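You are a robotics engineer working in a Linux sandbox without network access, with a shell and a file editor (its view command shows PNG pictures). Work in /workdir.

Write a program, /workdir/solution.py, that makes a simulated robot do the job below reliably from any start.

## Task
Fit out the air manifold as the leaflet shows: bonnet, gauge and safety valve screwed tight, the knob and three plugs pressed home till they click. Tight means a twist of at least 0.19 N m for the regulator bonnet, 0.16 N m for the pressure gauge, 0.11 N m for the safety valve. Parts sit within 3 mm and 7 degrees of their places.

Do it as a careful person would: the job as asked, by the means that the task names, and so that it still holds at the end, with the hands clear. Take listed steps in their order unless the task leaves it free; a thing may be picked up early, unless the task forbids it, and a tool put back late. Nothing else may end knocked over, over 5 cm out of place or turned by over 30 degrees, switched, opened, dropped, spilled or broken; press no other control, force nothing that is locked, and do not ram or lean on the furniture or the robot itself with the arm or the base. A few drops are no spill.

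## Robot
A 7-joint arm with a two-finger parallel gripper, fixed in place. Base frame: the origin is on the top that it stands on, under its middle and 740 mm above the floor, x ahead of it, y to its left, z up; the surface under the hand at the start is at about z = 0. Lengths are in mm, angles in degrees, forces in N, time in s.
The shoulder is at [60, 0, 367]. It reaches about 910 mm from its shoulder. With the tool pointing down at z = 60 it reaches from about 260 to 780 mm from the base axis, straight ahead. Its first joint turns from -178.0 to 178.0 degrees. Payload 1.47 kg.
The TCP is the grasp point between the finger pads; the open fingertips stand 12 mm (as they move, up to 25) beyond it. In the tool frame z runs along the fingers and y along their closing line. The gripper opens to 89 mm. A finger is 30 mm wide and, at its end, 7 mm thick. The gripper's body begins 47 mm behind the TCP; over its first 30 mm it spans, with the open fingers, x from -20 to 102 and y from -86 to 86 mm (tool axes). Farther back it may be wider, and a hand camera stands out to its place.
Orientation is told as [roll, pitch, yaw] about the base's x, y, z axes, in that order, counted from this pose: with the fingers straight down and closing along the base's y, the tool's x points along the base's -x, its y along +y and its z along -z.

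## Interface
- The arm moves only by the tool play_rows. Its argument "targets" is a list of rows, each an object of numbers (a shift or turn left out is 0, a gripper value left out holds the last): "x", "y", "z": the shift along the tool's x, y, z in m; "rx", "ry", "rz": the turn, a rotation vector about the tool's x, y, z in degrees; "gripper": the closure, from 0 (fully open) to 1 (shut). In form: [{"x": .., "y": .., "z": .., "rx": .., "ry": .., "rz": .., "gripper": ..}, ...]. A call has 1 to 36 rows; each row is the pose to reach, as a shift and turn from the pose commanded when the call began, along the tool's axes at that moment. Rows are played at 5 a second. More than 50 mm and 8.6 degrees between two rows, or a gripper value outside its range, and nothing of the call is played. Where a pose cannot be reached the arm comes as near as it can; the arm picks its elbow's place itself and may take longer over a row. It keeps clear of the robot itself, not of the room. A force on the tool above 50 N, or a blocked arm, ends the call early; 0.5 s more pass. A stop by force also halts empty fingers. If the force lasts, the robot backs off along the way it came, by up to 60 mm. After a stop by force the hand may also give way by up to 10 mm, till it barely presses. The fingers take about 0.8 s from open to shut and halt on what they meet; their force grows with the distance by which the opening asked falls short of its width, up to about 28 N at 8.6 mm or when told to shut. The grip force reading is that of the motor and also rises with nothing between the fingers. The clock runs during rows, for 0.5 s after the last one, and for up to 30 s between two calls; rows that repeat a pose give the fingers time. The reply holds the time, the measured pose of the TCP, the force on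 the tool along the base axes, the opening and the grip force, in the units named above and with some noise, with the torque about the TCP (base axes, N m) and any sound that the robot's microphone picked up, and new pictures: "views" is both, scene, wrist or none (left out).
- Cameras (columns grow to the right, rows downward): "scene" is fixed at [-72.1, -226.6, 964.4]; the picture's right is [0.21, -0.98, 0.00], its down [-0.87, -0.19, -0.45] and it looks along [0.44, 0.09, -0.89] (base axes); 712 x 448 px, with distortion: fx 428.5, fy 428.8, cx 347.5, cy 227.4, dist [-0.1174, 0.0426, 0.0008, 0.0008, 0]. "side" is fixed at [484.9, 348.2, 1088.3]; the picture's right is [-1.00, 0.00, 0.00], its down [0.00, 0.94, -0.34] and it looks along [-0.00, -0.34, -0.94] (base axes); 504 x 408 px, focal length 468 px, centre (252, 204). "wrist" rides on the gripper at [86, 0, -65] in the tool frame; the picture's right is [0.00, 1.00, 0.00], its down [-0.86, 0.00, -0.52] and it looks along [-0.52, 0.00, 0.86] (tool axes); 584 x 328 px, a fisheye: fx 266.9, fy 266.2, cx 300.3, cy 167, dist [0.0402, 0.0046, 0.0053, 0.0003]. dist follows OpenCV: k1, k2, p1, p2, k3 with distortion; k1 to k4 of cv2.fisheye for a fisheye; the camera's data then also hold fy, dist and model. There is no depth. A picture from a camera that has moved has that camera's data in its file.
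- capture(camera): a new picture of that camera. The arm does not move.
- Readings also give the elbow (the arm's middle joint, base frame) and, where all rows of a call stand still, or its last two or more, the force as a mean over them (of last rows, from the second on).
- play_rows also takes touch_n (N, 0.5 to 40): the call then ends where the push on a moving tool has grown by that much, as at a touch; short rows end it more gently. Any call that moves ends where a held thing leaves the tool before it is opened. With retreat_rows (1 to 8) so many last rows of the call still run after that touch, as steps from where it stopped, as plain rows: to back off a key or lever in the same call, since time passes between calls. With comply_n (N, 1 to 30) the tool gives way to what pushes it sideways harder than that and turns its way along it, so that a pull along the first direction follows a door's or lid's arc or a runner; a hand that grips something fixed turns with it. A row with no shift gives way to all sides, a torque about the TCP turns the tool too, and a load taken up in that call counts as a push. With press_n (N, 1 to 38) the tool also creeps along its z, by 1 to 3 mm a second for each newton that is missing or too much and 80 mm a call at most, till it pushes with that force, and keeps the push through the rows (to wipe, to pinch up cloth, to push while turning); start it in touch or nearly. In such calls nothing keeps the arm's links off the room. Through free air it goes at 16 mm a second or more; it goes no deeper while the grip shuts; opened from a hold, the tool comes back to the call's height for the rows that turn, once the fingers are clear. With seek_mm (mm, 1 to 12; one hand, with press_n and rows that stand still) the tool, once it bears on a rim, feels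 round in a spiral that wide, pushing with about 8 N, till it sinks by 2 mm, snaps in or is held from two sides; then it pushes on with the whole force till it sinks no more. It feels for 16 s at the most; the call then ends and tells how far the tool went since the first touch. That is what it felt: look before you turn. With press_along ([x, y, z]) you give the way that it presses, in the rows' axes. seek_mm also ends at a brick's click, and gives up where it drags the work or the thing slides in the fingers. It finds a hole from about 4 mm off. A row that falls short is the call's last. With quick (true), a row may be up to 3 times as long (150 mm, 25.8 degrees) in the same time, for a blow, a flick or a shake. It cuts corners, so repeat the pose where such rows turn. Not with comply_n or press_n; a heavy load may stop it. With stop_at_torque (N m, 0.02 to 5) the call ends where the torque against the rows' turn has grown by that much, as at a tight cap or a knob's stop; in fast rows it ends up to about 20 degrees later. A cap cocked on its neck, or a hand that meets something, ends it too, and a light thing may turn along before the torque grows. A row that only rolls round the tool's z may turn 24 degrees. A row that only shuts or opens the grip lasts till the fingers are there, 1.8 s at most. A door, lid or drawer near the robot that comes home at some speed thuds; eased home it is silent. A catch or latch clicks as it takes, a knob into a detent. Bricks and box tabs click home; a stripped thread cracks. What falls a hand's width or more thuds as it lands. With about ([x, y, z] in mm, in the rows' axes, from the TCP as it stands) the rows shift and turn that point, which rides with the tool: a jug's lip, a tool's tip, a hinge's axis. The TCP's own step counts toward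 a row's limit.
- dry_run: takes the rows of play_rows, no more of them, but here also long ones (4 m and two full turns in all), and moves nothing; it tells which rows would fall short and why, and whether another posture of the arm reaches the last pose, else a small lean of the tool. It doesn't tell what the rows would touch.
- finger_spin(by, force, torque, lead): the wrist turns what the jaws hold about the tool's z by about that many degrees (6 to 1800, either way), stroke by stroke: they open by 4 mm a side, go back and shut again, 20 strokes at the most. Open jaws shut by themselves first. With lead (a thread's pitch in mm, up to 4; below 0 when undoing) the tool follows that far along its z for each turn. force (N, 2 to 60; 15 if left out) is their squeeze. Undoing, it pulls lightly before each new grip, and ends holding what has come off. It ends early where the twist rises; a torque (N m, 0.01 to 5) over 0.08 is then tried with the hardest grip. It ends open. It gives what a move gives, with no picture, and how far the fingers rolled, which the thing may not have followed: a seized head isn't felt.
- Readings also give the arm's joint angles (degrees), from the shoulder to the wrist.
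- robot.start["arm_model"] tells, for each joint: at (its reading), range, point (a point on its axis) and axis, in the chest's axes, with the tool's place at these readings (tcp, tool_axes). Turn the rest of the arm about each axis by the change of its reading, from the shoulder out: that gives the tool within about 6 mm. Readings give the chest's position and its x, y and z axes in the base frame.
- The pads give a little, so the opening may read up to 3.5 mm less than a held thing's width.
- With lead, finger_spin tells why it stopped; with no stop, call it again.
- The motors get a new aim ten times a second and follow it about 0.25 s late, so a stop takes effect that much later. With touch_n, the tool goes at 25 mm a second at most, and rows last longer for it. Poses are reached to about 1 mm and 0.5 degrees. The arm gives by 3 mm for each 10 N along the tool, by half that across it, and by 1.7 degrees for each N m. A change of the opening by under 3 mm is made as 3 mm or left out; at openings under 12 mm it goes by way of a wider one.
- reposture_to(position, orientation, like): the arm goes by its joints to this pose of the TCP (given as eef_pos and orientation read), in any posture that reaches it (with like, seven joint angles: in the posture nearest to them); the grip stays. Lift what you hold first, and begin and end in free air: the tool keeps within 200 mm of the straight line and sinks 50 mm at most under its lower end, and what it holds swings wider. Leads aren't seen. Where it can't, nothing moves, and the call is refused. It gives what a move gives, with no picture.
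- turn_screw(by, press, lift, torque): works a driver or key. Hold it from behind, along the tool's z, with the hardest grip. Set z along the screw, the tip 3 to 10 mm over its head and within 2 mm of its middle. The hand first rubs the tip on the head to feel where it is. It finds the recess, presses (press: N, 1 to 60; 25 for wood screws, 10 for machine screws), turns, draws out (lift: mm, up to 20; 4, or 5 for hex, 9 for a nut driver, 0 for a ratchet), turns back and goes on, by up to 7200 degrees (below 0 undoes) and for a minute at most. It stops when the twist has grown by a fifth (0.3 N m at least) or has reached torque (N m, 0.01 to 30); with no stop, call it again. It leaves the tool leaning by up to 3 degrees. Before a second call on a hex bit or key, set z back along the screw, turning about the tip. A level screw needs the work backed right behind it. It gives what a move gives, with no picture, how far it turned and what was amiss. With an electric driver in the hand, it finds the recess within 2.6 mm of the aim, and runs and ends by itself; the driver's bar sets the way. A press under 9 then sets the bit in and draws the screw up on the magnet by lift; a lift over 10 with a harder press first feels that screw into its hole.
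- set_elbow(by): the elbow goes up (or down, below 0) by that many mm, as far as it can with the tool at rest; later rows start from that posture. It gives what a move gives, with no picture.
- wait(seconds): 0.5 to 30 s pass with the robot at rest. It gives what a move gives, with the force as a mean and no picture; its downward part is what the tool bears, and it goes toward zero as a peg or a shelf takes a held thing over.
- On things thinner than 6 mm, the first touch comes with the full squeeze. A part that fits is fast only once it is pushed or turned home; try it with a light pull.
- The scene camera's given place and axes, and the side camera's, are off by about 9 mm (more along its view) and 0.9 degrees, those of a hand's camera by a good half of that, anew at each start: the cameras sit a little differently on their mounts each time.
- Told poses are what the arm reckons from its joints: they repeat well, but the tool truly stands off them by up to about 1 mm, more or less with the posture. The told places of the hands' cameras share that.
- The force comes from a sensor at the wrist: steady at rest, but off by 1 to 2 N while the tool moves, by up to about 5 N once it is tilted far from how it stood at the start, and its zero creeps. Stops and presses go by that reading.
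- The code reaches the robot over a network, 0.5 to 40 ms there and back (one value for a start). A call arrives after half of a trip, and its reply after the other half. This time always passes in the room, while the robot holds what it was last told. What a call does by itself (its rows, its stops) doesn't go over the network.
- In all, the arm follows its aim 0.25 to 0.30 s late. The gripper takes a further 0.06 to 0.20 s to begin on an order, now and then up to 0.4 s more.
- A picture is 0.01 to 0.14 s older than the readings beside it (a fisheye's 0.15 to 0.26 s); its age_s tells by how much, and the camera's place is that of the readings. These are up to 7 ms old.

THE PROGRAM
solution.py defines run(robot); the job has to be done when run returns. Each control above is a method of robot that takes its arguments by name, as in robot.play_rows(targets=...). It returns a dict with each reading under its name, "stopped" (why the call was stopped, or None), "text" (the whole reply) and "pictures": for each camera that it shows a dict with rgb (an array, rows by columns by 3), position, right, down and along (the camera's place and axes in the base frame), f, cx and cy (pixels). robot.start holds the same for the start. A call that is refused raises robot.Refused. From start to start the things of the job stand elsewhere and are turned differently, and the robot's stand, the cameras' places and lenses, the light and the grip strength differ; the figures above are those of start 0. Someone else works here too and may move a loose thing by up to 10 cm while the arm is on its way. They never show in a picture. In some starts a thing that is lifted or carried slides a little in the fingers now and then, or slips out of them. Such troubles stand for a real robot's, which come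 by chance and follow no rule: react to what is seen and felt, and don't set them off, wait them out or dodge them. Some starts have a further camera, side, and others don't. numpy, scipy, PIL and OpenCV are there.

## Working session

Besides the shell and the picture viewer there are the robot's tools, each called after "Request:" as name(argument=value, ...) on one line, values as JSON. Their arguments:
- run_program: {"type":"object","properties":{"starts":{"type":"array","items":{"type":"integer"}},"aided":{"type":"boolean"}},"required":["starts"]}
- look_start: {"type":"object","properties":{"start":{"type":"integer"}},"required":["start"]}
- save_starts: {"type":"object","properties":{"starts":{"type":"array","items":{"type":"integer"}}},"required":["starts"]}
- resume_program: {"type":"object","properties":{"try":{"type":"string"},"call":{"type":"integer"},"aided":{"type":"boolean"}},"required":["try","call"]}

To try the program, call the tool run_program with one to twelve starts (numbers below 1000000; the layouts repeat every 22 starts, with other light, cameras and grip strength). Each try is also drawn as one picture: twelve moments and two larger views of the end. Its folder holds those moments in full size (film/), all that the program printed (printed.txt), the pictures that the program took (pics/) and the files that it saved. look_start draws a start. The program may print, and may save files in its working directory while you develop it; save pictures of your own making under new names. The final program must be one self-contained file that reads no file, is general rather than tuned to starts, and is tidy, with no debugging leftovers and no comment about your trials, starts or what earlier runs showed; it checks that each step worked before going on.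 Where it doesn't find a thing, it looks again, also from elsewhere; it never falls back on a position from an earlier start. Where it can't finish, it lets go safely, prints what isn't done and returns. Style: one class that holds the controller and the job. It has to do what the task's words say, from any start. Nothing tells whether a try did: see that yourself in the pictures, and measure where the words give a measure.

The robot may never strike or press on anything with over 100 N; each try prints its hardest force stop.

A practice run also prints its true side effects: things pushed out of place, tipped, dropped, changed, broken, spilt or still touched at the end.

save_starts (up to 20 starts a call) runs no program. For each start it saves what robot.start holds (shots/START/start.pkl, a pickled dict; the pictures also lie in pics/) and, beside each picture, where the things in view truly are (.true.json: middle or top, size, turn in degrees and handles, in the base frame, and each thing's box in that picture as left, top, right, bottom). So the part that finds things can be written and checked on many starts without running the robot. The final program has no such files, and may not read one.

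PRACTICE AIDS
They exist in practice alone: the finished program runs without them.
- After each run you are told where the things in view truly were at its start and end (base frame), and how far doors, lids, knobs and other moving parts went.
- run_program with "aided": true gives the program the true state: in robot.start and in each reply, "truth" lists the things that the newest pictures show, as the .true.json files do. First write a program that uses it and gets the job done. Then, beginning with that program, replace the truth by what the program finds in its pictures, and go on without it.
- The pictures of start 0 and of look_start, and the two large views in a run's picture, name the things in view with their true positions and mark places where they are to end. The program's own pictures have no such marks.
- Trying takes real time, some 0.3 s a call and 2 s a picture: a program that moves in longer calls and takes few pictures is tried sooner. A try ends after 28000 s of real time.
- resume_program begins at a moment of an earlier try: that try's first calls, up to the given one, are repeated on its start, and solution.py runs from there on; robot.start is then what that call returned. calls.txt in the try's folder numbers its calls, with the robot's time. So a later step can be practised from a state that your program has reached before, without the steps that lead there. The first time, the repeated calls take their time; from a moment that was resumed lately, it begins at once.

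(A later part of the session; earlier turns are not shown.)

```bash
cd /workdir; cat src/e_scene.py src/f_plan.py
```

```text
    # ------------------------------------------------------------------------------ the bench

    def find_leaflet(self):
        """Finds the leaflet from above; the bench behind it and beyond the kit is kept out of."""
        for x, y in [(0, 150), (250, 150), (122, -150), (0, -150), (250, -150), (122, 200)]:
            self.look(self.at(x, y, 0), 430, spin=self.yaw + 90)
            if len(self.views) > 3 and self.place_leaflet():
                return
        raise RuntimeError("the leaflet was not found")

    def place_leaflet(self):
        places = [(*self.at(x, side * y, 0)[:2], self.yaw + side * 90 + skew) for side in (1, -1)
                  for x in range(-100, 401, 25) for y in range(200, 281, 20) for skew in (-10, -5, 0, 5, 10)]
        place, score = fit_leaflet(self.views, places)
        if score < 2200:
            return False
        face, axes = leaflet_face(*place), turn(UP, self.yaw)
        back = box(face[:3] + heading(place[2]) * LEAFLET_DEPTH * 0.6, [LEAFLET_DEPTH * 0.6, LEAFLET_WIDTH, LEAFLET_HEIGHT],
                   turn(UP, place[2]))
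        self.leaflet = [face + np.r_[0, 0, 0, 6, 4, 4, np.zeros(10)], back]
        self.side = np.sign(heading(place[2]) @ axes[:, 1])
        self.bounds = [box(self.at(0, self.side * (KIT_Y[1] + 500), 0), [3000, 1000, 2 * LEAFLET_HEIGHT + 20], axes),
                       box(self.at(0, self.side * (KIT_Y[1] + 605), 0), [3000, 1000, 3000], axes),
                       box(self.at(KIT_X[0] - 500, 0, 0), [1000, 3000, 3000], axes),
                       box(self.at(KIT_X[1] + 600, 0, 0), [1000, 3000, 240], axes)]
        return True

    def in_kit_area(self, point):
        x, y, _ = (point - self.origin) @ turn(UP, self.yaw)
        return KIT_X[0] < x < KIT_X[1] and KIT_Y[0] < self.side * y < KIT_Y[1]

    def cleared(self, view):
        """The view without the things that are not loose parts."""
        body, *rest = self.manifold_solids()
        ports = [rod(self.at(x, 0, 30), self.at(x, 0, BODY_TOP), 8) for x in (GAUGE_PORT, VALVE_PORT)]
        top = box(self.at(BODY_MIDDLE, 0, BODY_TOP), [BODY_LENGTH - 8, BODY_WIDTH - 8, 0.1], turn(UP, self.yaw))
        on_top = shadow_of(view, [top]) & (cv2.dilate(view.paints["blue"], np.ones((3, 3))) < 0)
        fixed = rest + ports + self.leaflet[:1] + [solid for part in self.fitted for solid in part_solids(part)]
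        footprints = [block * np.r_[1, 1, 0, 1, 1, 0.01, np.ones(10)] for block in self.blocks]
        return without(view, shadow_of(view, fixed, 2) | shadow_of(view, [body], 2) & ~on_top,
                       shadow_of(view, self.blocks, 1) & ~shadow_of(view, footprints))

    def scan(self, view):
        """Brings the list of loose parts up to date with what a view shows."""
        view = rest = self.cleared(view)
        self.loose = [part for part in self.loose if sight(view, part) < 0.9 * part.sight
                      and (sight(view, part) < 0.25 or match(view, part) > 0.2)]
        for part in self.loose:
            rest = without(rest, shadow_of(view, part_solids(part), 3))
        for paint, (smallest, kinds) in TELLTALES.items():
            tried = []
            while True:
                spots = [spot for spot in patches(rest, paint, smallest) if self.in_kit_area(spot)
                         and np.linalg.norm(spot - view.origin) < 520 and unit(view.origin - spot)[2] > 0.5
                         and all(np.linalg.norm(spot - other) > 5 for other in tried)]
                if not spots:
                    break
                tried.append(spots[0])
                part = fit_resting(kinds, [rest], spots[0])
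                part.sight = sight(view, part)
                if part.match > 0.3 and part.sight > 0.03:
                    self.loose.append(part)
                    rest = without(rest, shadow_of(view, part_solids(part), 2))

    def look_over(self, spots, distance, done=lambda: False):
        """Looks at one spot after another, where it can, till it is done; returns the views."""
        views = []
        for spot in spots:
            if done():
                break
            with contextlib.suppress(NoWay):
                views.append(self.look(spot, distance, spin=self.yaw + 90))
                if self.blocks:
                    self.scan(views[-1])
        return views

    def survey(self):
        """Looks over the whole kit to find the blocks and the loose parts."""
        self.blocks, before = [], self.views[-11:] if not self.loose else []
        spots = [(380, 120), (90, 120), (-200, 120), (-200, -120), (90, -120), (330, -120)]
        views = self.look_over([self.at(x, self.side * y, 0) for x, y in spots], 330)
        self.blocks = fit_blocks(before + views, self.at(BODY_MIDDLE, 0, 0))
        for view in before[::2] + views:
            self.scan(view)

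    def search(self, kind, count, near):
        """Looks again, closer and from elsewhere, till so many parts of a kind are known; returns them."""
        def found():
            return [part for part in self.loose if part.kind == kind]

        alike = [part.middle for part in self.loose if paint_of(part.kind) == paint_of(kind) and part.sight < 0.75]
        spots = [self.at(x, self.side * y, 0) for x in range(-330, 500, 160) for y in (-170, 0, 190)]
        self.look_over(alike, 230, lambda: len(found()) >= count)
        self.look_over(sorted([near] + spots, key=lambda spot: np.linalg.norm(spot - near)), 300, lambda: len(found()) >= count)
        return found()

    def part_near(self, guess):
        """The loose part that has taken the place of a guess, if there is one."""
        parts = [part for part in self.loose if paint_of(part.kind) == paint_of(guess.kind)
                 and np.linalg.norm(part.middle - guess.middle) < 30]
        return min(parts, key=lambda part: np.linalg.norm(part.middle - guess.middle), default=None)

    def alone(self, view, part):
        """The view with evidence for no other part than this one."""
        others = [solid for other in self.loose if other is not part for solid in part_solids(other)]
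        return without(self.cleared(view), shadow_of(view, others))

    def inspect(self, guess):
        """Looks at a part from two sides; returns it with its kind and pose fixed, or None if it is gone."""
        views, part = [], guess
        nearer = self.yaw + 180 * ((self.position - guess.middle) @ heading(self.yaw) < 0)
        for towards in (nearer, nearer + 180):
            part.sight = 0
            views.append(self.look(part.middle, 210, 27, towards))
            self.scan(views[-1])
            part = self.part_near(part) or part
        if all(other is not part for other in self.loose) and part is guess:
            return None
        views, paint = [self.alone(view, part) for view in views], paint_of(part.kind)
        spot = on_level(views[-1], project(views[-1], bulk_of(part)), 15)
        at_rest, free = fit_resting(TELLTALES[paint][1], views, spot), fit_freely(paint, views, spot)
        best = free if free.score > 1.2 * at_rest.score else at_rest
        if best.axis[2] > 0.985:
            best.axis = UP
        best.sight, best.views = 1.0, views
        self.loose = [other for other in self.loose if other is not part and np.linalg.norm(other.middle - best.middle) > 10]
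        if best.match > 0.3:
            self.loose.append(best)
            return best
        return None

    def find(self, kind, near):
        """A loose part of this kind, looked at closely."""
        for _ in range(5):
            guesses = self.search(kind, 1, near)
            if not guesses:
                break
            guess = min(guesses, key=lambda part: np.linalg.norm(part.middle - near) - 500 * min(part.match, 0.6)
                        + 300 * sum(np.linalg.norm(part.middle - middle) < 10 for middle, _ in self.bad_grips))
            part, near = self.inspect(guess), guess.middle
            if part and part.kind == kind:
                return part
        raise RuntimeError(f"the {kind} was not found")

    # ------------------------------------------------------------------------------ planning

    def approach(self, grip, middle, axes, solids, lift=None):
        """How the hand can come to hold a part here and leave again, straight up if lift is given."""
        position = middle - axes @ grip.held.middle
        here = postures(position, axes)
        if not here:
            return None
        rooms, ample = [], 2.5 if lift else 6
        for slack in (14, 9, 5):
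            points, on_finger = closing_points(grip.width, slack)
            points, margins = position + points @ axes.T, np.where(on_finger, 0, 5) + bool(lift)
            if (points[:, 2] - 1.6 * margins).min() < 1:
                return None
            gap = (clearance(points, solids, 12) - margins).min()
            rooms.append((min(gap, slack / 2, ample), slack, points, margins))
            if gap > min(slack / 2 - 2, ample) or gap < -slack / 2:
                break
        room, slack, points, margins = max(rooms, key=lambda entry: entry[0])
        if room < 1.2:
            return None
        carried = position + np.vstack([shape for shape, _ in part_shapes(grip.held)]) @ axes.T
        snug = clearance(carried, solids, 2).min() - 0.7
        for way in [UP] if lift else [UP, unit(UP - axes[:, 2]), -axes[:, 2]]:
            length = lift or 60
            if any((clearance(points + way * part * length, solids, 9) - margins).min() < min(room, 3) - 0.3
                   or (not lift and clearance(carried + way * part * length, solids, 2).min() < snug)
                   for part in (0.15, 0.35, 0.65, 1)):
                continue
            options = [(self.strain(joints) + self.strain(low) + 0.1 * self.effort(joints), joints, low)
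                       for joints in postures(position + way * length, axes) for low in here
                       if np.abs(joints - low).max() < 35]
            for cost, joints, low in sorted(options, key=lambda option: option[0]):
                if min(arm_gap(low, points[::7], solids), arm_gap(joints, points[::7] + way * length, solids)) > 8:
                    return Record(position=position, axes=axes, way=way * length, joints=joints,
                                  opening=grip.width + slack, cost=cost + 8 * (ample - room))
        return None

    def free_spots(self, part, solids):
        """A few spots, within easy reach, where there is room to set a part down."""
        spots = np.array([self.at(x, self.side * y, 0) for x in range(-330, 460, 20) for y in range(-230, 200, 20)])
        room = np.minimum(clearance(spots + 15 * UP, solids, 150), clearance(spots + 80 * UP, solids, 150))
        costs = np.abs(np.linalg.norm(spots, axis=1) - 470) / 6 + np.linalg.norm(spots - part.middle, axis=1) / 40 \
            + (150 - room) / 3 + np.where(room < 45, np.inf, 0)
        chosen = []
        while len(chosen) < 4 and np.isfinite(costs.min()):
            chosen.append((spots[costs.argmin()], costs.min()))
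            costs[np.linalg.norm(spots - chosen[-1][0], axis=1) < 70] = np.inf
        return chosen

    def fit_for_standing(self, part, solids):
        """Whether a lying part can be taken with a grip that lets it be stood up."""
        axes = tool_axes(bearing(part.axis) + 180, 50)
        start, end, radius, _ = SECTIONS[part.kind][HOLDS[part.kind][0]]
        grip = Record(held=part_at(part.kind, pad_spot(-axes[2], min(part.middle[2] - 3, 7), 2 * radius), axes.T @ part.axis),
                      width=2 * radius)
        reach = self.approach(grip, along(part, end), axes, solids)
        return reach is not None and reach.cost < 50

    def drop_for(self, grip, goal, solids):
        """The best way to bring a held part to one of a goal's spots."""
        options = []
        for pitched in pitches_for(grip, goal.rise):
            points = goal.spots[0][0] + (closing_points(grip.width, 9)[0] - grip.held.middle) @ pitched.T
            fall = max(0, 1.3 - points[:, 2].min())
            if fall > (5 if goal.rise < 45 else 0) or (goal.core and clearance(points, goal.core, 3).min() < 2.2):
                continue
            for (middle, cost), spin in itertools.product(goal.spots, range(0, 360, 15 if goal.lift else 30)):
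                middle, cost = middle + fall * UP, cost + 8 * fall
                axes = turn(UP, spin) @ pitched
                options += [(cost + self.strain(joints) + 0.1 * self.effort(joints), middle, axes)
                            for joints in postures(middle - axes @ grip.held.middle, axes)[:1]]
        found = []
        for cost, middle, axes in sorted(options, key=lambda option: option[0])[:40]:
            drop = self.approach(grip, middle, axes, solids, goal.lift)
            placed = part_at(grip.held.kind, middle, axes @ grip.held.axis)
            if drop and (goal.rise > 45 or self.fit_for_standing(placed, solids)):
                drop.part, drop.final, drop.cost = placed, goal.lift is not None, drop.cost + cost
                found.append(drop)
                if len(found) > 3:
                    break
        return min(found, key=lambda drop: drop.cost, default=None)

    def goals_for(self, part, place, solids):
        """Where a part may go, best first: into its place if one is given, upright on the bench, or lying there."""
        goals, spots = [], self.free_spots(part, solids)
        if place is not None:
            entered = FEET[part.kind][1]
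            core = [rod(place, place + BODY_TOP * UP, BODY_WIDTH / 2)] + \
                [solid for solid in solids if solid[6] and np.linalg.norm((solid[:3] - place)[:2]) < 3]
            goals.append(Record(rise=90, spots=[(place + UP * (entered + length_of(part.kind) / 2), 0)], core=core,
                                lift=max(50, max(solid[2] + solid[5] for solid in core) - entered + 25),
                                slant=62 if part.kind in SLENDER else 0))
        for rise in [90] * (part.kind not in SLENDER) + [min(RESTS[part.kind], key=abs)]:
            if spots:
                goals.append(Record(rise=rise, lift=None, slant=180, core=None,
                                    spots=[(resting(part.kind, spot, 0, rise).middle, cost) for spot, cost in spots]))
        return goals

    def plan(self, part, place, patience):
        """A grip for a part, the way to take it, and the way to put it in its place or down again."""
        solids = self.solids(but=part)
        grips = [*grips_across(part), *grips_lengthwise(part)]
        for grip, (middle, axes) in itertools.product(grips, self.bad_grips):
            grip.cost += 50 * (np.linalg.norm(part.middle - middle) < 10 and np.trace(axes.T @ grip.axes) > 2.92)
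        grips.sort(key=lambda grip: grip.cost)
        picks, best = {}, (np.inf, None)
        for rank, goal in enumerate(self.goals_for(part, place, solids)):
            drops = {}
            for index, grip in enumerate(grips):
                key = (grip.width, *np.round(np.r_[grip.held.middle, 50 * grip.held.axis]))
                if grip.cost + rank * patience > best[0] - 15:
                    break
                if abs(grip.slant or 0) > goal.slant or not pitches_for(grip, goal.rise) or not drops.get(key, True):
                    continue
                if index not in picks:
                    picks[index] = self.approach(grip, part.middle, grip.axes, solids)
                if picks[index] and key not in drops:
                    drops[key] = clear_of_hand(grip) and self.drop_for(grip, goal, solids)
                if picks[index] and drops[key]:
                    cost = rank * patience + grip.cost + picks[index].cost + drops[key].cost
                    best = min(best, (cost, (grip, picks[index], drops[key])), key=lambda entry: entry[0])
                    if sum(map(bool, drops.values())) > 11:
                        break
        if not best[1]:
            raise RuntimeError(f"no grip fits the {part.kind}")
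        return best[1]

    def upright_postures(self, position, opening, solids):
        """The hand pointing down at a position, turned in steps: (joints, room round the hand)."""
        options = [joints for yaw in (0, 120, 240) for joints in postures(position, tool_axes(yaw))]
        if not options:
            raise RuntimeError("the manifold is out of reach")
        arm, points = min(options, key=lambda joints: self.strain(np.r_[joints[:6], 0]))[:6], hand_points(round(opening))[0]
        turned = [np.r_[arm, last] for last in range(-165, 166, 5)]
        return [(joints, clearance(position + points @ forward(joints)[1].T, solids, 15).min()) for joints in turned]
```

```bash
cd /workdir; cat src/g_hands.py src/h_job.py; cat dev/trace.py mk.sh
```

```text
    # ------------------------------------------------------------------------------ handling

    def arrive(self, joints, opening=None):
        """Travels to the posture from which the hand goes down."""
        route = self.route_to(joints)
        if not route:
            raise RuntimeError("there is no way there")
        self.travel(route)
        if opening is not None:
            self.grip(opening)
        self.way_out = self.position

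    def leave(self):
        """Goes back to where the hand came down from."""
        if self.way_out is not None:
            self.move(self.way_out, step=10)
        self.way_out = None

    def sink(self, position, force=3, step=1.5):
        """Goes gently towards a position till it bears on something; tells whether it does."""
        for _ in range(8):
            start = self.position
            if self.feel(position, force, step):
                if np.linalg.norm(self.position - start) < 1.5:
                    return True
            elif np.linalg.norm(self.position - position) < 0.1:
                break
        return False

    def last_look(self, part):
        """The shift and turn that a picture from just above adds to a part's pose."""
        view = self.alone(self.snap(), part)
        if match(view, part) < -0.3:
            raise RuntimeError(f"the {part.kind} is no longer there")
        fits = []
        for views in ([view], part.views + [view]):
            score = scorer(views, part.middle, reach_of([part.kind]))
            fits.append(climb(lambda v: score(part_shapes(part_at(part.kind, part.middle + [*v[:2], 0], turn(UP, v[2]) @ part.axis))),
                              np.zeros(3), [1, 1, 3])[0])
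        if np.linalg.norm(fits[0][:2]) > 5 and match(view, part) < 0.7 * part.match:
            raise RuntimeError(f"the {part.kind} has moved")
        return np.r_[fits[1][:2], 0], turn(UP, fits[1][2] * (abs(part.axis[2]) < 0.9))

    def take(self, part, grip, pick):
        """Picks up a loose part."""
        self.bad_grips.append((part.middle, grip.axes))
        self.arrive(pick.joints, pick.opening)
        shift, swing = self.last_look(part)
        position = part.middle + shift + swing @ (pick.position - part.middle)
        self.move(position + pick.way * 0.9, swing @ pick.axes)
        if self.feel(position + pick.way * 0.15, 6) or self.feel(position, 4, 2):
            if np.linalg.norm(self.position - position) > 3:
                raise RuntimeError(f"the fingers met something beside the {part.kind}")
            self.move(self.position + 0.7 * UP)
        self.grip(0)
        if not (5 if grip.slant is None else grip.width - 2.5) < self.opening < grip.width + 2:
            raise RuntimeError(f"the fingers closed on {self.opening} mm, which is not the {part.kind}")
        self.loose = [other for other in self.loose if other is not part]
        self.hold, self.way_out = grip, self.position + pick.way
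        self.leave()
        self.check_hold()
        self.bad_grips.pop()

    def check_hold(self):
        if self.opening < 5:
            kind, self.hold = self.hold.held.kind, None
            raise RuntimeError(f"the {kind} has slipped out")

    def let_go(self, drop):
        self.grip(drop.opening)
        self.hold = None
        self.leave()

    def put_down(self, drop):
        """Sets the held part down on the bench."""
        self.arrive(drop.joints)
        self.check_hold()
        if not self.feel(drop.position + 8 * unit(drop.way), 4):
            self.sink(drop.position - 4 * UP)
        if self.position[2] - drop.position[2] > 15:
            raise RuntimeError("something is in the way on the bench")
        self.let_go(drop)
        drop.part.sight, drop.part.match = 0.5, 1.0
        self.loose.append(drop.part)

    def put_in(self, drop):
        """Feels the held part into its place and lets go."""
        kind = drop.part.kind
        depth = FEET[kind][0] - FEET[kind][1]
        self.arrive(drop.joints)
        self.check_hold()
        self.feel(drop.position + (depth + 6) * UP, 3, 4)
        offsets, heights = [5 * heading(self.yaw)] * (kind in ("gauge", "valve")) + PROBES, []
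        for offset in offsets:
            if not self.probe(drop.position + offset, depth):
                raise RuntimeError(f"the {kind} finds nothing to rest on")
            heights.append(self.measured[0][2] - drop.position[2])
            if heights[-1] < max(heights) - 0.65 * depth or (depth > 5 and heights[-1] < 0.3 * depth):
                break
            if len(heights) > 7 and min(heights) < np.median(heights) - 0.45 * depth:
                self.probe(drop.position + offsets[np.argmin(heights)], depth)
                break
        else:
            raise RuntimeError(f"the {kind} does not go in")
        self.way_out = self.position + drop.way
        self.let_go(drop)

    def probe(self, position, depth):
        """Lifts the held part clear of its place and tries it at this position."""
        height = min(self.position[2] + depth, position[2] + depth + 10) + 2
        if self.position[2] > position[2] + depth + 4:
            height = self.position[2] + 2
        self.move(np.r_[self.position[:2], height], step=6)
        self.move(np.r_[position[:2], height])
        return self.sink(position - 5 * UP)

    # ------------------------------------------------------------------------------ fastening

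    def stand_over(self, part, tip, opening, lift):
        """Brings the upright hand over a fitted part; returns the tool's position with its tips at this height."""
        position = along(part, tip) + fingertip(opening) * UP
        options = self.upright_postures(position, opening, self.solids(but=part))
        joints = min(options, key=lambda option: self.effort(option[0]) - 40 * min(option[1], 8))[0]
        self.hover(position + lift * UP, joints, opening)
        return position

    def hover(self, position, like, opening):
        options = postures(position, forward(like)[1])
        if not options:
            raise RuntimeError("the manifold is out of reach")
        self.arrive(min(options, key=lambda joints: np.abs(joints - like).max()), opening)

    def touch_top(self, part, above=12, below=15):
        """Touches a fitted part with the shut fingertips; returns how far its top is above where it belongs."""
        position = self.stand_over(part, length_of(part.kind), 0, above + 25)
        if not self.feel(position + above * UP, 3, 4):
            self.sink(position - below * UP)
        return self.measured[0][2] - position[2]

    def press(self, part):
        """Presses a part home with the shut fingertips; tells whether it was heard to click."""
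        self.feel(self.position - 30 * UP, 36, 1)
        clicked = any(sound in self.reply["text"].partition("heard")[2] for sound in ("snap", "click"))
        self.move(along(part, length_of(part.kind) + 12 + fingertip(0)) * UP + self.position * [1, 1, 0], step=5)
        return clicked

    def twist(self, angle, step, **options):
        """Turns the hand clockwise, following the thread; returns how far it turned."""
        start, axes = self.position, self.axes
        angles = np.linspace(0, angle, int(np.ceil(abs(angle) / step)) + 1)[1:]
        rows = [{"rz": float(part), "z": float(PITCH * part / 360000)} for part in angles]
        before = self.joints[6]
        stopped = self.send(rows, start - PITCH * angle / 360 * UP, axes @ turn(UP, angle), **options)
        if stopped and "torque" not in stopped:
            raise RuntimeError(stopped)
        return self.joints[6] - before

    def torque(self):
        """The twist on the tool against a clockwise turn, as the mean of a few readings."""
        return np.mean([self.read(self.robot.wait(seconds=0.5))["ft_torque"][2] for _ in range(3)])

    def screw(self, part):
        """Screws a part in, stroke by stroke, till it is tight; returns the last twist."""
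        _, entered, home = FEET[part.kind]
        start, end, radius, _ = SECTIONS[part.kind][HOLDS[part.kind][0]]
        opening, wanted = 2 * radius + 10, 1.5 * TIGHT[part.kind]
        lowest = along(part, max(start + 4, end - 24)) + fingertip(2 * radius) * UP
        options = self.upright_postures(lowest, opening, self.solids(but=part))
        arc = max(([joints for joints, _ in run] for free, run in itertools.groupby(options, lambda option: option[1] > 3.5) if free),
                  key=len, default=[])
        if len(arc) < 6:
            raise RuntimeError(f"there is no room to turn the {part.kind}")
        first, span = forward(arc[0])[1], arc[-1][6] - arc[0][6]
        self.hover(lowest + (length_of(part.kind) - start + 20) * UP, arc[0], opening)
        expected, turned, stroke, twists = (entered - home) / PITCH * 360, 0, 0, [0]
        if self.feel(lowest + (entered - home) * UP, 5):
            raise RuntimeError(f"the fingers met something beside the {part.kind}")
        while turned < expected + 900:
            if stroke == 0:
                self.grip(0)
                if abs(self.opening - 2 * radius) > 3.5:
                    raise RuntimeError(f"the {part.kind} is not between the fingers")
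                zero = self.torque()
            if twists[-1] > 0.05:
                angle = self.twist(3, 3)
            elif turned < expected - 260:
                angle = self.twist(min(span - stroke, expected - 240 - turned), 20, stop_at_torque=0.09)
            else:
                angle = self.twist(min(span - stroke, 280), 8, stop_at_torque=0.06)
            turned, stroke = turned + angle, stroke + angle
            twists.append(self.torque() - zero)
            slipping = len(twists) > 12 and min(twists[-12:]) > 0.05 and max(twists[-6:]) < max(twists[-12:-6]) + 0.01
            if twists[-1] > wanted or slipping:
                break
            if span - stroke < 6:
                self.grip(opening)
                self.turn_back(stroke, lowest + max(0, entered - home - PITCH * turned / 360) * UP, first)
                stroke = 0
        self.grip(opening)
        self.leave()
        return max(twists[-6:])

    def turn_back(self, angle, position, axes):
        """Turns the open hand back by about this angle, to end at a pose."""
        angles = np.linspace(0, -angle, int(np.ceil(angle / 20)) + 1)[1:]
        self.send([{"rz": float(part)} for part in angles], self.position, self.axes @ turn(UP, -angle))
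        self.move(position, axes)

    # ------------------------------------------------------------------------------ the job

    def bring(self, kind, place, near):
        """Gets a part into its place, by way of the bench where it needs a new grip."""
        for count in range(1, 7):
            part = self.find(kind, near)
            grip, pick, drop = self.plan(part, place, 100 * count)
            self.take(part, grip, pick)
            if drop.final:
                return self.put_in(drop)
            self.put_down(drop)
            near = drop.part.middle
        raise RuntimeError(f"the {kind} could not be stood up")

    def clear_manifold(self):
        """Moves parts away that could not be taken once others are fitted beside them."""
        for guess in list(self.loose):
            x, y, _ = (guess.middle - self.origin) @ turn(UP, self.yaw)
            last = max(index for index, (kind, _) in enumerate(STEPS) if kind == guess.kind)
            if last and -90 < x < 330 and abs(y) < 90 and self.hemmed_in(guess, last):
                for _ in range(3):
                    try:
                        part = self.find(guess.kind, guess.middle)
                        grip, pick, drop = self.plan(part, None, 100)
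                        self.take(part, grip, pick)
                        self.put_down(drop)
                        break
                    except RuntimeError as trouble:
                        self.recover(trouble)

    def hemmed_in(self, part, index):
        """Whether a part could not go straight to its place after the steps before this one."""
        self.fitted = [standing(kind, self.at(x, 0, FEET[kind][2])) for kind, x in STEPS[:index]]
        try:
            return not self.plan(part, self.at(STEPS[index][1], 0, 0), 100)[2].final
        except RuntimeError:
            return True
        finally:
            self.fitted = []

    def recover(self, trouble):
        """Gets the hand free and empty after a step has failed."""
        print(f"Trying again: {trouble}.")
        if self.hold and self.opening < 5:
            self.hold = None
        if not self.hold and 0.5 < self.opening and self.reply["grip_force"] > 8:
            self.grip(self.opening + 9)
        self.leave()
        if self.hold:
            held = self.hold.held
            part, solids = part_at(held.kind, self.position + self.axes @ held.middle, self.axes @ held.axis), self.solids()
            drops = (self.drop_for(self.hold, goal, solids) for goal in self.goals_for(part, None, solids))
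            self.put_down(next(filter(None, drops)))

    def fit(self, kind, x):
        """Does one step of the leaflet and checks it."""
        place = self.at(x, 0, 0)
        part = standing(kind, place + FEET[kind][2] * UP)
        self.bring(kind, place, self.position)
        self.fitted.append(part)
        if kind in TIGHT:
            print(kind, "twist", self.screw(part))
        excess = self.touch_top(part)
        if kind in PRESSED:
            print(kind, "before", excess, "clicked", self.press(part))
            self.sink(along(part, length_of(kind) + fingertip(0) - 5) * UP + self.position * [1, 1, 0])
            excess = self.measured[0][2] - along(part, length_of(kind) + fingertip(0))[2]
        self.leave()
        print(kind, "excess", excess)

    def run(self):
        self.find_manifold()
        self.find_leaflet()
        self.calibrate()
        self.survey()
        self.clear_manifold()
        for kind, x in STEPS:
            for _ in range(3):
                try:
                    self.fit(kind, x)
                    break
                except RuntimeError as trouble:
                    self.recover(trouble)
            else:
                return


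def run(robot):
    ManifoldFitter(robot).run()

# ---- dev tracing
import pickle, builtins, traceback, time as _t
LOG=open('log.txt','w'); np.set_printoptions(precision=1,suppress=True,linewidth=250)
def print(*a): builtins.print(*a,file=LOG,flush=True)
def _slim(v): return {k:x for k,x in vars(v).items() if k not in('tones','hidden','paints')}
def _fmt(x):
    if isinstance(x,Record):
        if hasattr(x,'kind'): return f"<{x.kind} {x.middle} ax{np.round(x.axis*100).astype(int)} m{getattr(x,'match',0):.2f}>"
        if hasattr(x,'slant'): return f"<grip sl{x.slant} w{x.width} c{x.cost:.0f} tipH{(np.array([0,0,fingertip(x.width)])-along(x.held,0))@x.held.axis:.0f}>"
        if hasattr(x,'way'): return f"<{'final' if getattr(x,'final',0) else 'at'} {x.position} q{x.joints.round().astype(int)} op{x.opening} c{x.cost:.0f}>"
        return '<rec>'
    if isinstance(x,(tuple,list)): return '('+' '.join(map(_fmt,x))+')'
    if isinstance(x,float): return f'{x:.2f}'
    if isinstance(x,np.ndarray) and x.ndim>1: return 'R'
    return str(x)
class Spy:
    def __init__(s,r): s.r=r; s.n=0; s.start=r.start; s.Refused=r.Refused; s.truth=r.start.get('truth'); s.t=0
    def __getattr__(s,k):
        def f(**a):
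            try: o=getattr(s.r,k)(**a)
            except s.Refused as e: print('   REFUSED',k,e); raise
            s.n+=1; s.t=o.get('time_s',s.t)
            if k=='capture': s.truth=o.get('truth')
            txt=o['text']; heard=[l for l in txt.split('\n') if 'heard' in l]
            if heard or (o.get('stopped') and 'as much as was asked' not in o['stopped']): print(f'   #{s.n} {k}',o.get('stopped'),heard,o.get('force'))
            return o
        return f
class Dev(ManifoldFitter):
    def true(s,kind,p):
        T=[t for t in s.robot.truth or [] if t['name'].endswith(kind)]
        if T: t=min(T,key=lambda t:np.linalg.norm(t['centre']-p)); return f"TRUE {t['centre']} d{p-t['centre']} tilt {t['tilt']}"
        return ''
    def inspect(s,g):
        p=super().inspect(g)
        if p: print('   ',s.true(p.kind,p.middle))
        return p
    def check_hold(s):
        super().check_hold()
        if s.robot.truth is not None:
            s.robot.capture(camera='wrist'); h=s.hold.held; print('    held w',s.opening,s.true(h.kind,s.measured[0]+s.measured[1]@h.middle),'expect tilt %.0f'%np.degrees(np.arccos(np.clip((s.measured[1]@h.axis)[2],-1,1))))
    def probe(s,p,d):
        r=super().probe(p,d); print('    probe',p[:2],'dz %.1f'%(s.measured[0][2]-p[2]),'F',s.reply['force'],r); return r
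def _wrap(name):
    g=getattr(Dev,name)
    def f(s,*a,**k):
        n=s.robot.n
        try: r=g(s,*a,**k)
        except Exception as e: print(f'#{n} t{s.robot.t:.0f} {name}{_fmt(a)} RAISED {e!r}'); raise
        print(f'#{n}-{s.robot.n} t{s.robot.t:.0f} {name}{_fmt(a) if name not in("take","put_in","put_down","last_look") else ""} -> {_fmt(r)}'); return r
    setattr(Dev,name,f)
for _n in 'find_manifold find_leaflet calibrate survey inspect plan last_look take put_down put_in touch_top press screw fit twist torque hemmed_in'.split(): _wrap(_n)
def run(robot):
    f=Dev(Spy(robot))
    try: f.run()
    except Exception: print(traceback.format_exc())
    finally:
        st={k:v for k,v in vars(f).items() if k in('origin','yaw','mount_error','told_mount','side','leaflet','bounds','blocks')}
        st['loose']=[{k:x for k,x in vars(p).items() if k!='views'} for p in f.loose]; st['views']=[_slim(v) for v in f.views]
        pickle.dump(st,open('state.pkl','wb'))
        LOG.close(); builtins.print(''.join([l for l in open('log.txt') if 'Trying' in l or 'Error' in l and 'RAISED' not in l or l.startswith(('Not','Done'))][-8:]),f'calls {f.robot.n} t {f.robot.t}')
#!/bin/bash
cd /workdir; cat src/*.py $1 > solution.py; python3 -m pyflakes solution.py 2>/dev/null; python3 -c "import ast;ast.parse(open('solution.py').read())"
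```

```bash
cd /workdir; cat src/c_vision.py; ls runs/017_start0 runs/017_start0/film; ls runs/017_start0/pics | tail -12
```

```text
# ---------------------------------------------------------------------------------- pictures

def project(view, points):
    """Pixels of points in a view."""
    local = (points - view.origin) @ view.axes
    out, k = np.hypot(local[..., 0], local[..., 1]) + 1e-9, view.dist
    angle = np.arctan2(out, local[..., 2])
    if view.fisheye:
        radius = angle * (1 + k[0] * angle ** 2 + k[1] * angle ** 4 + k[2] * angle ** 6 + k[3] * angle ** 8)
    else:
        slope = np.tan(np.minimum(angle, 1.0))
        radius = slope * (1 + k[0] * slope ** 2 + k[1] * slope ** 4)
    return local[..., :2] * (np.minimum(radius, 9) / out)[..., None] * view.focal + view.centre


def rays(view, pixels):
    """Directions in which a view's pixels look."""
    flat, k = (pixels - view.centre) / view.focal, view.dist
    radius = np.linalg.norm(flat, axis=-1) + 1e-9
    t = radius
    for _ in range(8):
        t = radius / (1 + k[0] * t ** 2 + k[1] * t ** 4 + view.fisheye * (k[2] * t ** 6 + k[3] * t ** 8))
    angle = t if view.fisheye else np.arctan(t)
    return np.concatenate([flat * (np.sin(angle) / radius)[..., None], np.cos(angle)[..., None]], -1) @ view.axes.T


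def on_level(view, pixels, height):
    """Where a view's pixels meet the level plane at this height."""
    ways = rays(view, pixels)
    return view.origin + ways * ((height - view.origin[2]) / np.minimum(ways[..., 2:], -1e-3))


def sample(image, pixels):
    """An image's values at pixels, zero outside it."""
    return map_coordinates(image, [pixels[..., 1], pixels[..., 0]], order=1)


def shadow_of(view, solids, margin=0):
    """The pixels that the solids cover."""
    mask = np.zeros(view.rgb.shape[:2], np.uint8)
    for solid in solids:
        pieces = outlines(solid)
        offsets = pieces - view.origin
        ahead = offsets @ view.axes[:, 2] > 0.1 * np.linalg.norm(offsets, axis=-1)
        for pixels, shown in zip(np.round(project(view, pieces)).astype(np.int32), ahead):
            if shown.sum() > 2:
                cv2.fillConvexPoly(mask, cv2.convexHull(pixels[shown]), 1)
    return cv2.dilate(mask, np.ones((2 * margin + 1,) * 2, np.uint8)) > 0


def hidden_pixels(view, margin):
    """The pixels that show the robot itself, or lie outside the lens."""
    line = forward(view.joints)[2]
    solids = STAND + [COLUMN, rod(line[0], line[1], 70)]
    position, axes = view.tool
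    for (low, high), side in itertools.product(finger_boxes(view.opening), ([1, 1, 1], [1, -1, 1])):
        solids.append(box(position + axes @ (np.add(low, high) / 2 * side), np.subtract(high, low), axes))
    rows, columns = np.indices(view.rgb.shape[:2])
    outside = view.fisheye & (np.hypot(columns - view.centre[0], rows - view.centre[1]) > 1.1 * view.focal[0])
    return shadow_of(view, solids, margin) | outside


def tones(view):
    """Per pixel: log brightness, log red over green and log green over blue, against the bench's."""
    rgb = cv2.GaussianBlur(view.rgb.astype(np.float32), (0, 0), 0.6) + 3
    tone = np.log(np.stack([rgb.mean(2), rgb[..., 0] / rgb[..., 1], rgb[..., 1] / rgb[..., 2]], -1))
    rows, columns = np.indices(tone.shape[:2])[:, ::4, ::4]
    spots = on_level(view, np.stack([columns, rows], -1), 0)
    coarse = tone[::4, ::4]
    near = ~view.hidden[::4, ::4] & (np.linalg.norm(spots - [400, 0, 0], axis=-1) < 600)
    brown = near & (coarse[..., 1] > 0.04) & (coarse[..., 2] > 0.04) & (coarse[..., 1:].sum(-1) > 0.25)
    tone -= np.median(coarse[brown] if brown.sum() > 100 else coarse.reshape(-1, 3), axis=0)
    for blurs in [(14, 50, 50), (14, 24, 24), (10, 16, 16)]:
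        wooden = np.exp(-0.5 * (cv2.blur(tone[..., 1:], (3, 3)) ** 2).sum(-1) / 0.045 ** 2) * ~view.hidden
        for channel, blur in enumerate(blurs):
            tone[..., channel] -= cv2.GaussianBlur(tone[..., channel] * wooden, (0, 0), blur) \
                / (cv2.GaussianBlur(wooden, (0, 0), blur) + 0.03)
    return tone


def paints(view):
    """For each paint, how much each pixel speaks for it (up to 1) or against it (down to -1)."""
    bright, red, yellow = np.moveaxis(view.tones, -1, 0)
    warm = red + yellow
    grey = np.minimum.reduce([(0.1 * np.abs(bright).clip(0, 0.7) - warm - 0.17) / 0.08, (warm + 0.8) / 0.1,
                              (0.3 - np.abs(red - yellow - 0.08)) / 0.1])
    maps = {"yellow": np.minimum((yellow - 0.36) / 0.2, (0.45 - np.abs(red - 0.1)) / 0.1),
            "red": (red - 0.45) / 0.25, "green": np.minimum((-red - 0.25) / 0.15, (yellow - red - 0.4) / 0.2),
            "blue": (-warm - 0.85) / 0.25, "grey": grey,
            "light": np.minimum(grey, (bright + 0.2) / 0.2),
            "dark": np.maximum(np.minimum(grey, (0.6 - bright) / 0.3), (-bright - 0.6) / 0.2),
            "brown": np.minimum.reduce([(warm - 0.11) / 0.07, (0.55 - warm) / 0.1, (0.2 - np.abs(red - yellow)) / 0.05])}
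    return {paint: values.clip(-1, 1) * ~view.hidden for paint, values in maps.items()}


def draw(view, shapes, corner, size, zoom):
    """Which of the shapes, counted from 1, each pixel of an enlarged window shows."""
    canvas = np.zeros(size, np.uint8)
    for index in np.argsort([-np.linalg.norm(points.mean(0) - view.origin) for points, _ in shapes]):
        pixels = (project(view, shapes[index][0]) - corner + 0.5) * zoom - 0.5
        cv2.fillConvexPoly(canvas, cv2.convexHull(np.round(pixels * 16).astype(np.int32)), int(index) + 1, shift=4)
    return canvas


def scorer(views, middle, reach, zoom=3):
    """A function that tells how many square mm of these views shapes near a point explain."""
    windows = []
    for view in views:
        scale = view.focal[0] / np.linalg.norm(middle - view.origin)
        centre, half = project(view, middle), int(1.25 * reach * scale) + 3
        corner, side = np.round(centre) - half, int(2 * half * zoom)
        warp = np.c_[np.eye(2) / zoom, corner + 0.5 / zoom - 0.5]
        maps = {paint: cv2.warpAffine(values, warp, (side, side), flags=cv2.INTER_LINEAR | cv2.WARP_INVERSE_MAP)
                for paint, values in view.paints.items()}
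        windows.append((view, corner, (side, side), maps, 1 / (scale * zoom) ** 2 / len(views)))

    def score(shapes, share=False):
        total = area = 0.0
        for view, corner, size, maps, weight in windows:
            canvas = draw(view, shapes, corner, size, zoom)
            for index, (_, paint) in enumerate(shapes):
                total += weight * maps[paint][canvas == index + 1].sum()
            area += weight * np.count_nonzero(canvas)
        return total / max(area, 1e-9) if share else total

    return score


def climb(score, start, steps):
    """The nearby values with the best score, and that score."""
    simplex = np.vstack([start, start + np.diag(steps)])
    result = minimize(lambda values: -score(values), start, method="Nelder-Mead",
                      options={"initial_simplex": simplex, "xatol": 0.1, "fatol": 0.5, "maxfev": 60 * len(start)})
    return result.x, -result.fun


def reach_of(kinds):
    return max(map(length_of, kinds)) * 0.75 + 15


def bulk_of(part):
    return np.average([solid[:3] for solid in part_solids(part)], 0,
                      [(b - a) * radius ** 2 for a, b, radius, _ in SECTIONS[part.kind]])


def fit_resting(kinds, views, spot):
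    """The kind and resting pose that best explain a patch which the last view shows at spot."""
    rough, fine = scorer(views[-1:], spot, reach_of(kinds), 1.5), scorer(views, spot, reach_of(kinds))
    pixel, trials, fits = project(views[-1], spot), [], []
    for kind in kinds:
        for rise in RESTS[kind]:
            guesses = []
            for yaw in range(0, 360, 20) if abs(rise) < 90 else [0]:
                part = resting(kind, spot, yaw, rise)
                place = on_level(views[-1], pixel, bulk_of(part)[2]) + part.middle - bulk_of(part)
                guesses.append((rough(part_shapes(resting(kind, place, yaw, rise))), kind, rise, *place[:2], yaw))
            trials += [max(guesses)] + [guess for guess in guesses if abs(guess[-1] - max(guesses)[-1]) == 180]
    for _, kind, rise, *start in sorted(trials)[-5:]:
        free = 2 if abs(rise) == 90 else 3
        values, score = climb(lambda v: fine(part_shapes(resting(kind, v, v[-1], rise))), start[:free], [2, 2, 8][:free])
        part = resting(kind, values, values[-1], rise)
        part.score, part.match = score * (1.03 if rise == RESTS[kind][0] else 1), fine(part_shapes(part), True)
        fits.append(part)
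    return max(fits, key=lambda part: part.score)


def fit_freely(paint, views, spot):
    """Like fit_resting, from two views or more, for a part that may lean or be up on something."""
    kinds = TELLTALES[paint][1]
    line = np.array([on_level(views[-1], project(views[-1], spot), height) for height in range(4, 110, 2)])
    evidence = sum(sample(cv2.GaussianBlur(view.paints[paint], (0, 0), 5), project(view, line)) for view in views[:-1])
    place = line[np.argmax(evidence - line[:, 2] / 1000)]
    rough, fine = scorer(views, place, reach_of(kinds), 1.5), scorer(views, place, reach_of(kinds))
    ways = [UP, -UP] + [unit(heading(yaw) + slope * UP) for yaw in range(0, 360, 30) for slope in (-0.6, 0, 0.6)]
    trials = [part_at(kind, place - bulk_of(part_at(kind, np.zeros(3), way)), way) for kind in kinds for way in ways]
    fits = []
    for trial in sorted(trials, key=lambda part: rough(part_shapes(part)))[-3:]:
        frame = frame_along(trial.axis)

        def posed(values):
            return part_at(trial.kind, values[:3], unit(frame @ [values[3] / 50, values[4] / 50, 1]))

        values, score = climb(lambda v: fine(part_shapes(posed(v))), np.r_[trial.middle, 0, 0], [2, 2, 3, 8, 8])
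        part = posed(values)
        part.score, part.match = score, fine(part_shapes(part), True)
        fits.append(part)
    return max(fits, key=lambda part: part.score)


def fit_leaflet(views, places):
    """The leaflet's (x, y, yaw) that best covers white and is bordered by the bench, and that score."""
    across, up = np.meshgrid(np.linspace(-1, 1, 41), np.linspace(-1, 1, 21))
    edge = np.linspace(-1, 1, 30)
    inside = np.c_[across.ravel(), up.ravel(), np.zeros(across.size)]
    border = np.r_[np.c_[edge, -np.ones(30)], np.c_[np.ones(30), edge], np.c_[-np.ones(30), edge]]
    outward = np.repeat([[0, -1], [1, 0], [-1, 0]], 30, 0)
    whites = [cv2.blur(view.paints["light"], (3, 3)) for view in views]

    def score(place):
        face = leaflet_face(*place)
        bands = [np.c_[border * face[3:5] + outward * offset, np.zeros(90)] for offset in (-25, -12, -4, 4, 12, 25)]
        points = face[:3] + np.vstack([inside * face[3:6]] + bands) @ face[7:].reshape(3, 3).T
        white = np.mean([sample(image, project(view, points)) for view, image in zip(views, whites)], 0)
        steps = white[len(inside):].reshape(2, 3, 3, 30).mean((1, 3))
        return 1000 * (white[:len(inside)].mean() + 2 * (steps[0] - steps[1]).sum())

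    return max((climb(score, np.array(place), [15, 15, 4]) for place in sorted(places, key=score)[-3:]),
               key=lambda result: result[1])


def fit_blocks(views, middle):
    """The wooden blocks that these views show round a point."""
    grid, places = level_grid(middle, 510, 5.0, 16), []
    pixels = [project(view, grid) for view in views]
    weights = [sample((~view.hidden).astype(np.float32), at) * (300 / np.linalg.norm(grid - view.origin, axis=-1)) ** 4
               for view, at in zip(views, pixels)]
    evidence = sum(weight * sample(view.paints["brown"], at) for view, at, weight in zip(views, pixels, weights))
    evidence /= sum(weights) + 0.2
    taken = STAND
    for _ in BLOCK_SIZES:
        evidence[clearance(grid.reshape(-1, 3), taken).reshape(evidence.shape) < 8] = -1
        place, yaw = find_slab(evidence, grid, *np.mean(BLOCK_SIZES, 0)[:2])[1:]
        taken = [block_solid(BLOCK_SIZES[-1], *place[:2], yaw)]
        clearest = np.argsort([-weight[clearance(grid.reshape(-1, 3), taken).reshape(weight.shape) < 25].min()
                               for weight in weights])[:4]
        score = scorer([views[index] for index in clearest], place, 150, 1.5)
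        places.append([climb(lambda v: score([(piece, "brown") for piece in outlines(block_solid(size, *v))]),
                             np.r_[place[:2], yaw], [4, 4, 2]) for size in BLOCK_SIZES])
    if places[0][1][1] + places[1][0][1] > places[0][0][1] + places[1][1][1]:
        places.reverse()
    return [block_solid(size, *fits[index][0]) for index, (size, fits) in enumerate(zip(BLOCK_SIZES, places))]


def patches(view, paint, smallest):
    """Where on the bench the view shows patches of a paint of at least so many square mm, largest first."""
    mask = (view.paints[paint] > 0).astype(np.uint8)
    mask = cv2.morphologyEx(mask, cv2.MORPH_CLOSE if paint == "green" else cv2.MORPH_OPEN, np.ones((3, 3), np.uint8))
    _, _, stats, centres = cv2.connectedComponentsWithStats(mask)
    spots = on_level(view, centres[1:], 15)
    areas = stats[1:, cv2.CC_STAT_AREA] * (np.linalg.norm(spots - view.origin, axis=1) / view.focal[0]) ** 2
    return [spots[index] for index in np.argsort(-areas) if smallest < areas[index] < 7000]


def without(view, gone, behind=False):
    """The view with no evidence in some pixels, and with none against a paint in some others."""
    kept = {paint: np.where(behind, values.clip(0), values) * ~gone for paint, values in view.paints.items()}
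    return Record(**{**vars(view), "paints": kept, "hidden": view.hidden | gone})


def sight(view, part):
    """How well a view shows a part's place: 1 for all of it from 200 mm above."""
    points = np.vstack([shape for shape, _ in part_shapes(part)])
    way = view.origin - part.middle
    shown = sample((~view.hidden).astype(np.float32), project(view, points)).mean()
    return shown ** 3 * 200 / np.linalg.norm(way) * unit(way)[2]


def match(view, part):
    """How much of a part's outline has the right paint in a view, from -1 to 1."""
    return scorer([view], part.middle, reach_of([part.kind]))(part_shapes(part), True)


def level_grid(middle, reach, step, height):
    line = np.arange(-reach, reach + step / 2, step)
    x, y = np.meshgrid(middle[0] + line, middle[1] + line)
    return np.stack([x, y, np.full_like(x, height)], -1)


def find_slab(evidence, grid, length, width):
    """The rectangle with most evidence inside and least around it: (score up to 1, middle, yaw)."""
    step = grid[0, 1, 0] - grid[0, 0, 0]
    offsets = level_grid([0, 0], step * np.ceil((length / 2 + 25) / step), step, 0)
    best = (-np.inf, None, None)
    for yaw in np.arange(0, 180, 2.0):
        beyond = np.maximum(np.abs(offsets @ heading(yaw)) - length / 2, np.abs(offsets @ heading(yaw + 90)) - width / 2)
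        inside = np.clip(0.5 - beyond / step, 0, 1)
        around = np.clip(0.5 - (beyond - 20) / step, 0, 1) - inside
        kernel = (inside / inside.sum() - around / around.sum()) / 2
        scores = cv2.filter2D(evidence.astype(np.float32), -1, kernel.astype(np.float32), borderType=cv2.BORDER_CONSTANT)
        at = np.unravel_index(scores.argmax(), scores.shape)
        if scores[at] > best[0]:
            best = (float(scores[at]), grid[at] * [1, 1, 0], yaw)
    return best


def rim_points(origin, yaw, count=36):
    """Points round each of the manifold's rims."""
    ring = np.array([heading(angle) for angle in np.arange(0, 360, 360 / count)])
    return origin + (RIMS[:, :1] * heading(yaw) + RIMS[:, 1:2] * UP)[:, None] + RIMS[:, 2, None, None] * ring


def rim_normals(pixels):
    along = np.roll(pixels, -1, 1) - np.roll(pixels, 1, 1)
    return along[..., ::-1] * [1, -1] / np.linalg.norm(along, axis=-1, keepdims=True)


def match_rims(view, pixels, reach):
    """The shifted and scaled copy of the rims' pixels that lies best on edges of the picture."""
    image = cv2.GaussianBlur(np.log(view.rgb.astype(np.float32) + 20), (0, 0), 1.2)
    slopes = np.stack([cv2.Sobel(image, -1, 1, 0), cv2.Sobel(image, -1, 0, 1)], -1) * ~view.hidden[..., None, None]
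    angles = np.arange(8) * np.pi / 8
    edges = np.minimum(np.linalg.norm(slopes @ np.array([np.cos(angles), np.sin(angles)]), axis=2), 1.5)
    edges = np.pad(edges - np.roll(edges, 4, -1), ((1, 1), (1, 1), (0, 0)))
    normals = rim_normals(pixels).reshape(-1, 2)
    facing = np.round(np.arctan2(normals[:, 1], normals[:, 0]) * 8 / np.pi).astype(int) % 8
    shifts = level_grid([0, 0], reach, 1.0, 0)[..., :2].reshape(-1, 1, 2)
    best = (-np.inf, None)
    for scale in np.arange(0.92, 1.081, 0.01):
        trial = view.centre + (pixels.reshape(-1, 2) - view.centre) * scale + shifts
        at = np.clip(np.round(trial).astype(int) + 1, 0, np.array(edges.shape[1::-1]) - 1)
        scores = edges[at[..., 1], at[..., 0], facing].mean(1)
        if scores.max() > best[0]:
            best = (scores.max(), trial[scores.argmax()].reshape(pixels.shape))
    return best[1]


def snap_rims(view, pixels, reach):
    """The nearest strong edges across the rims: (their pixels, the normals, which ones were seen)."""
    image = cv2.GaussianBlur(view.rgb.astype(np.float32), (0, 0), 0.6)
    normals, steps = rim_normals(pixels), np.arange(-reach - 0.5, reach + 0.51, 0.125)
    across = pixels[..., None, :] + normals[..., None, :] * steps[:, None]
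    colours = np.stack([sample(image[..., channel], across) for channel in range(3)], -1)
    jumps = np.linalg.norm(colours[..., 8:, :] - colours[..., :-8, :], axis=-1) * np.exp(-0.3 * (steps[4:-4] / reach) ** 2)
    at = jumps.argmax(-1)
    in_view = (sample((~view.hidden).astype(np.float32), pixels) > 0.99).all(1, keepdims=True)
    seen = in_view & (jumps.max(-1) > 8) & (at > 0) & (at < jumps.shape[-1] - 1)
    return pixels + normals * steps[4:-4][at][..., None], normals, seen
runs/017_start0:
calls.txt
film
film.png
log.txt
pics
printed.txt
solution.py
state.pkl

runs/017_start0/film:
00_0s.png
01_24s.png
02_50s.png
03_66s.png
04_94s.png
05_123s.png
06_156s.png
07_194s.png
08_243s.png
09_288s.png
10_358s.png
11_429s.png
305_wrist.json
305_wrist.png
309_wrist.json
309_wrist.png
319_wrist.json
319_wrist.png
322_wrist.json
322_wrist.png
326_wrist.json
326_wrist.png
329_wrist.json
329_wrist.png
```

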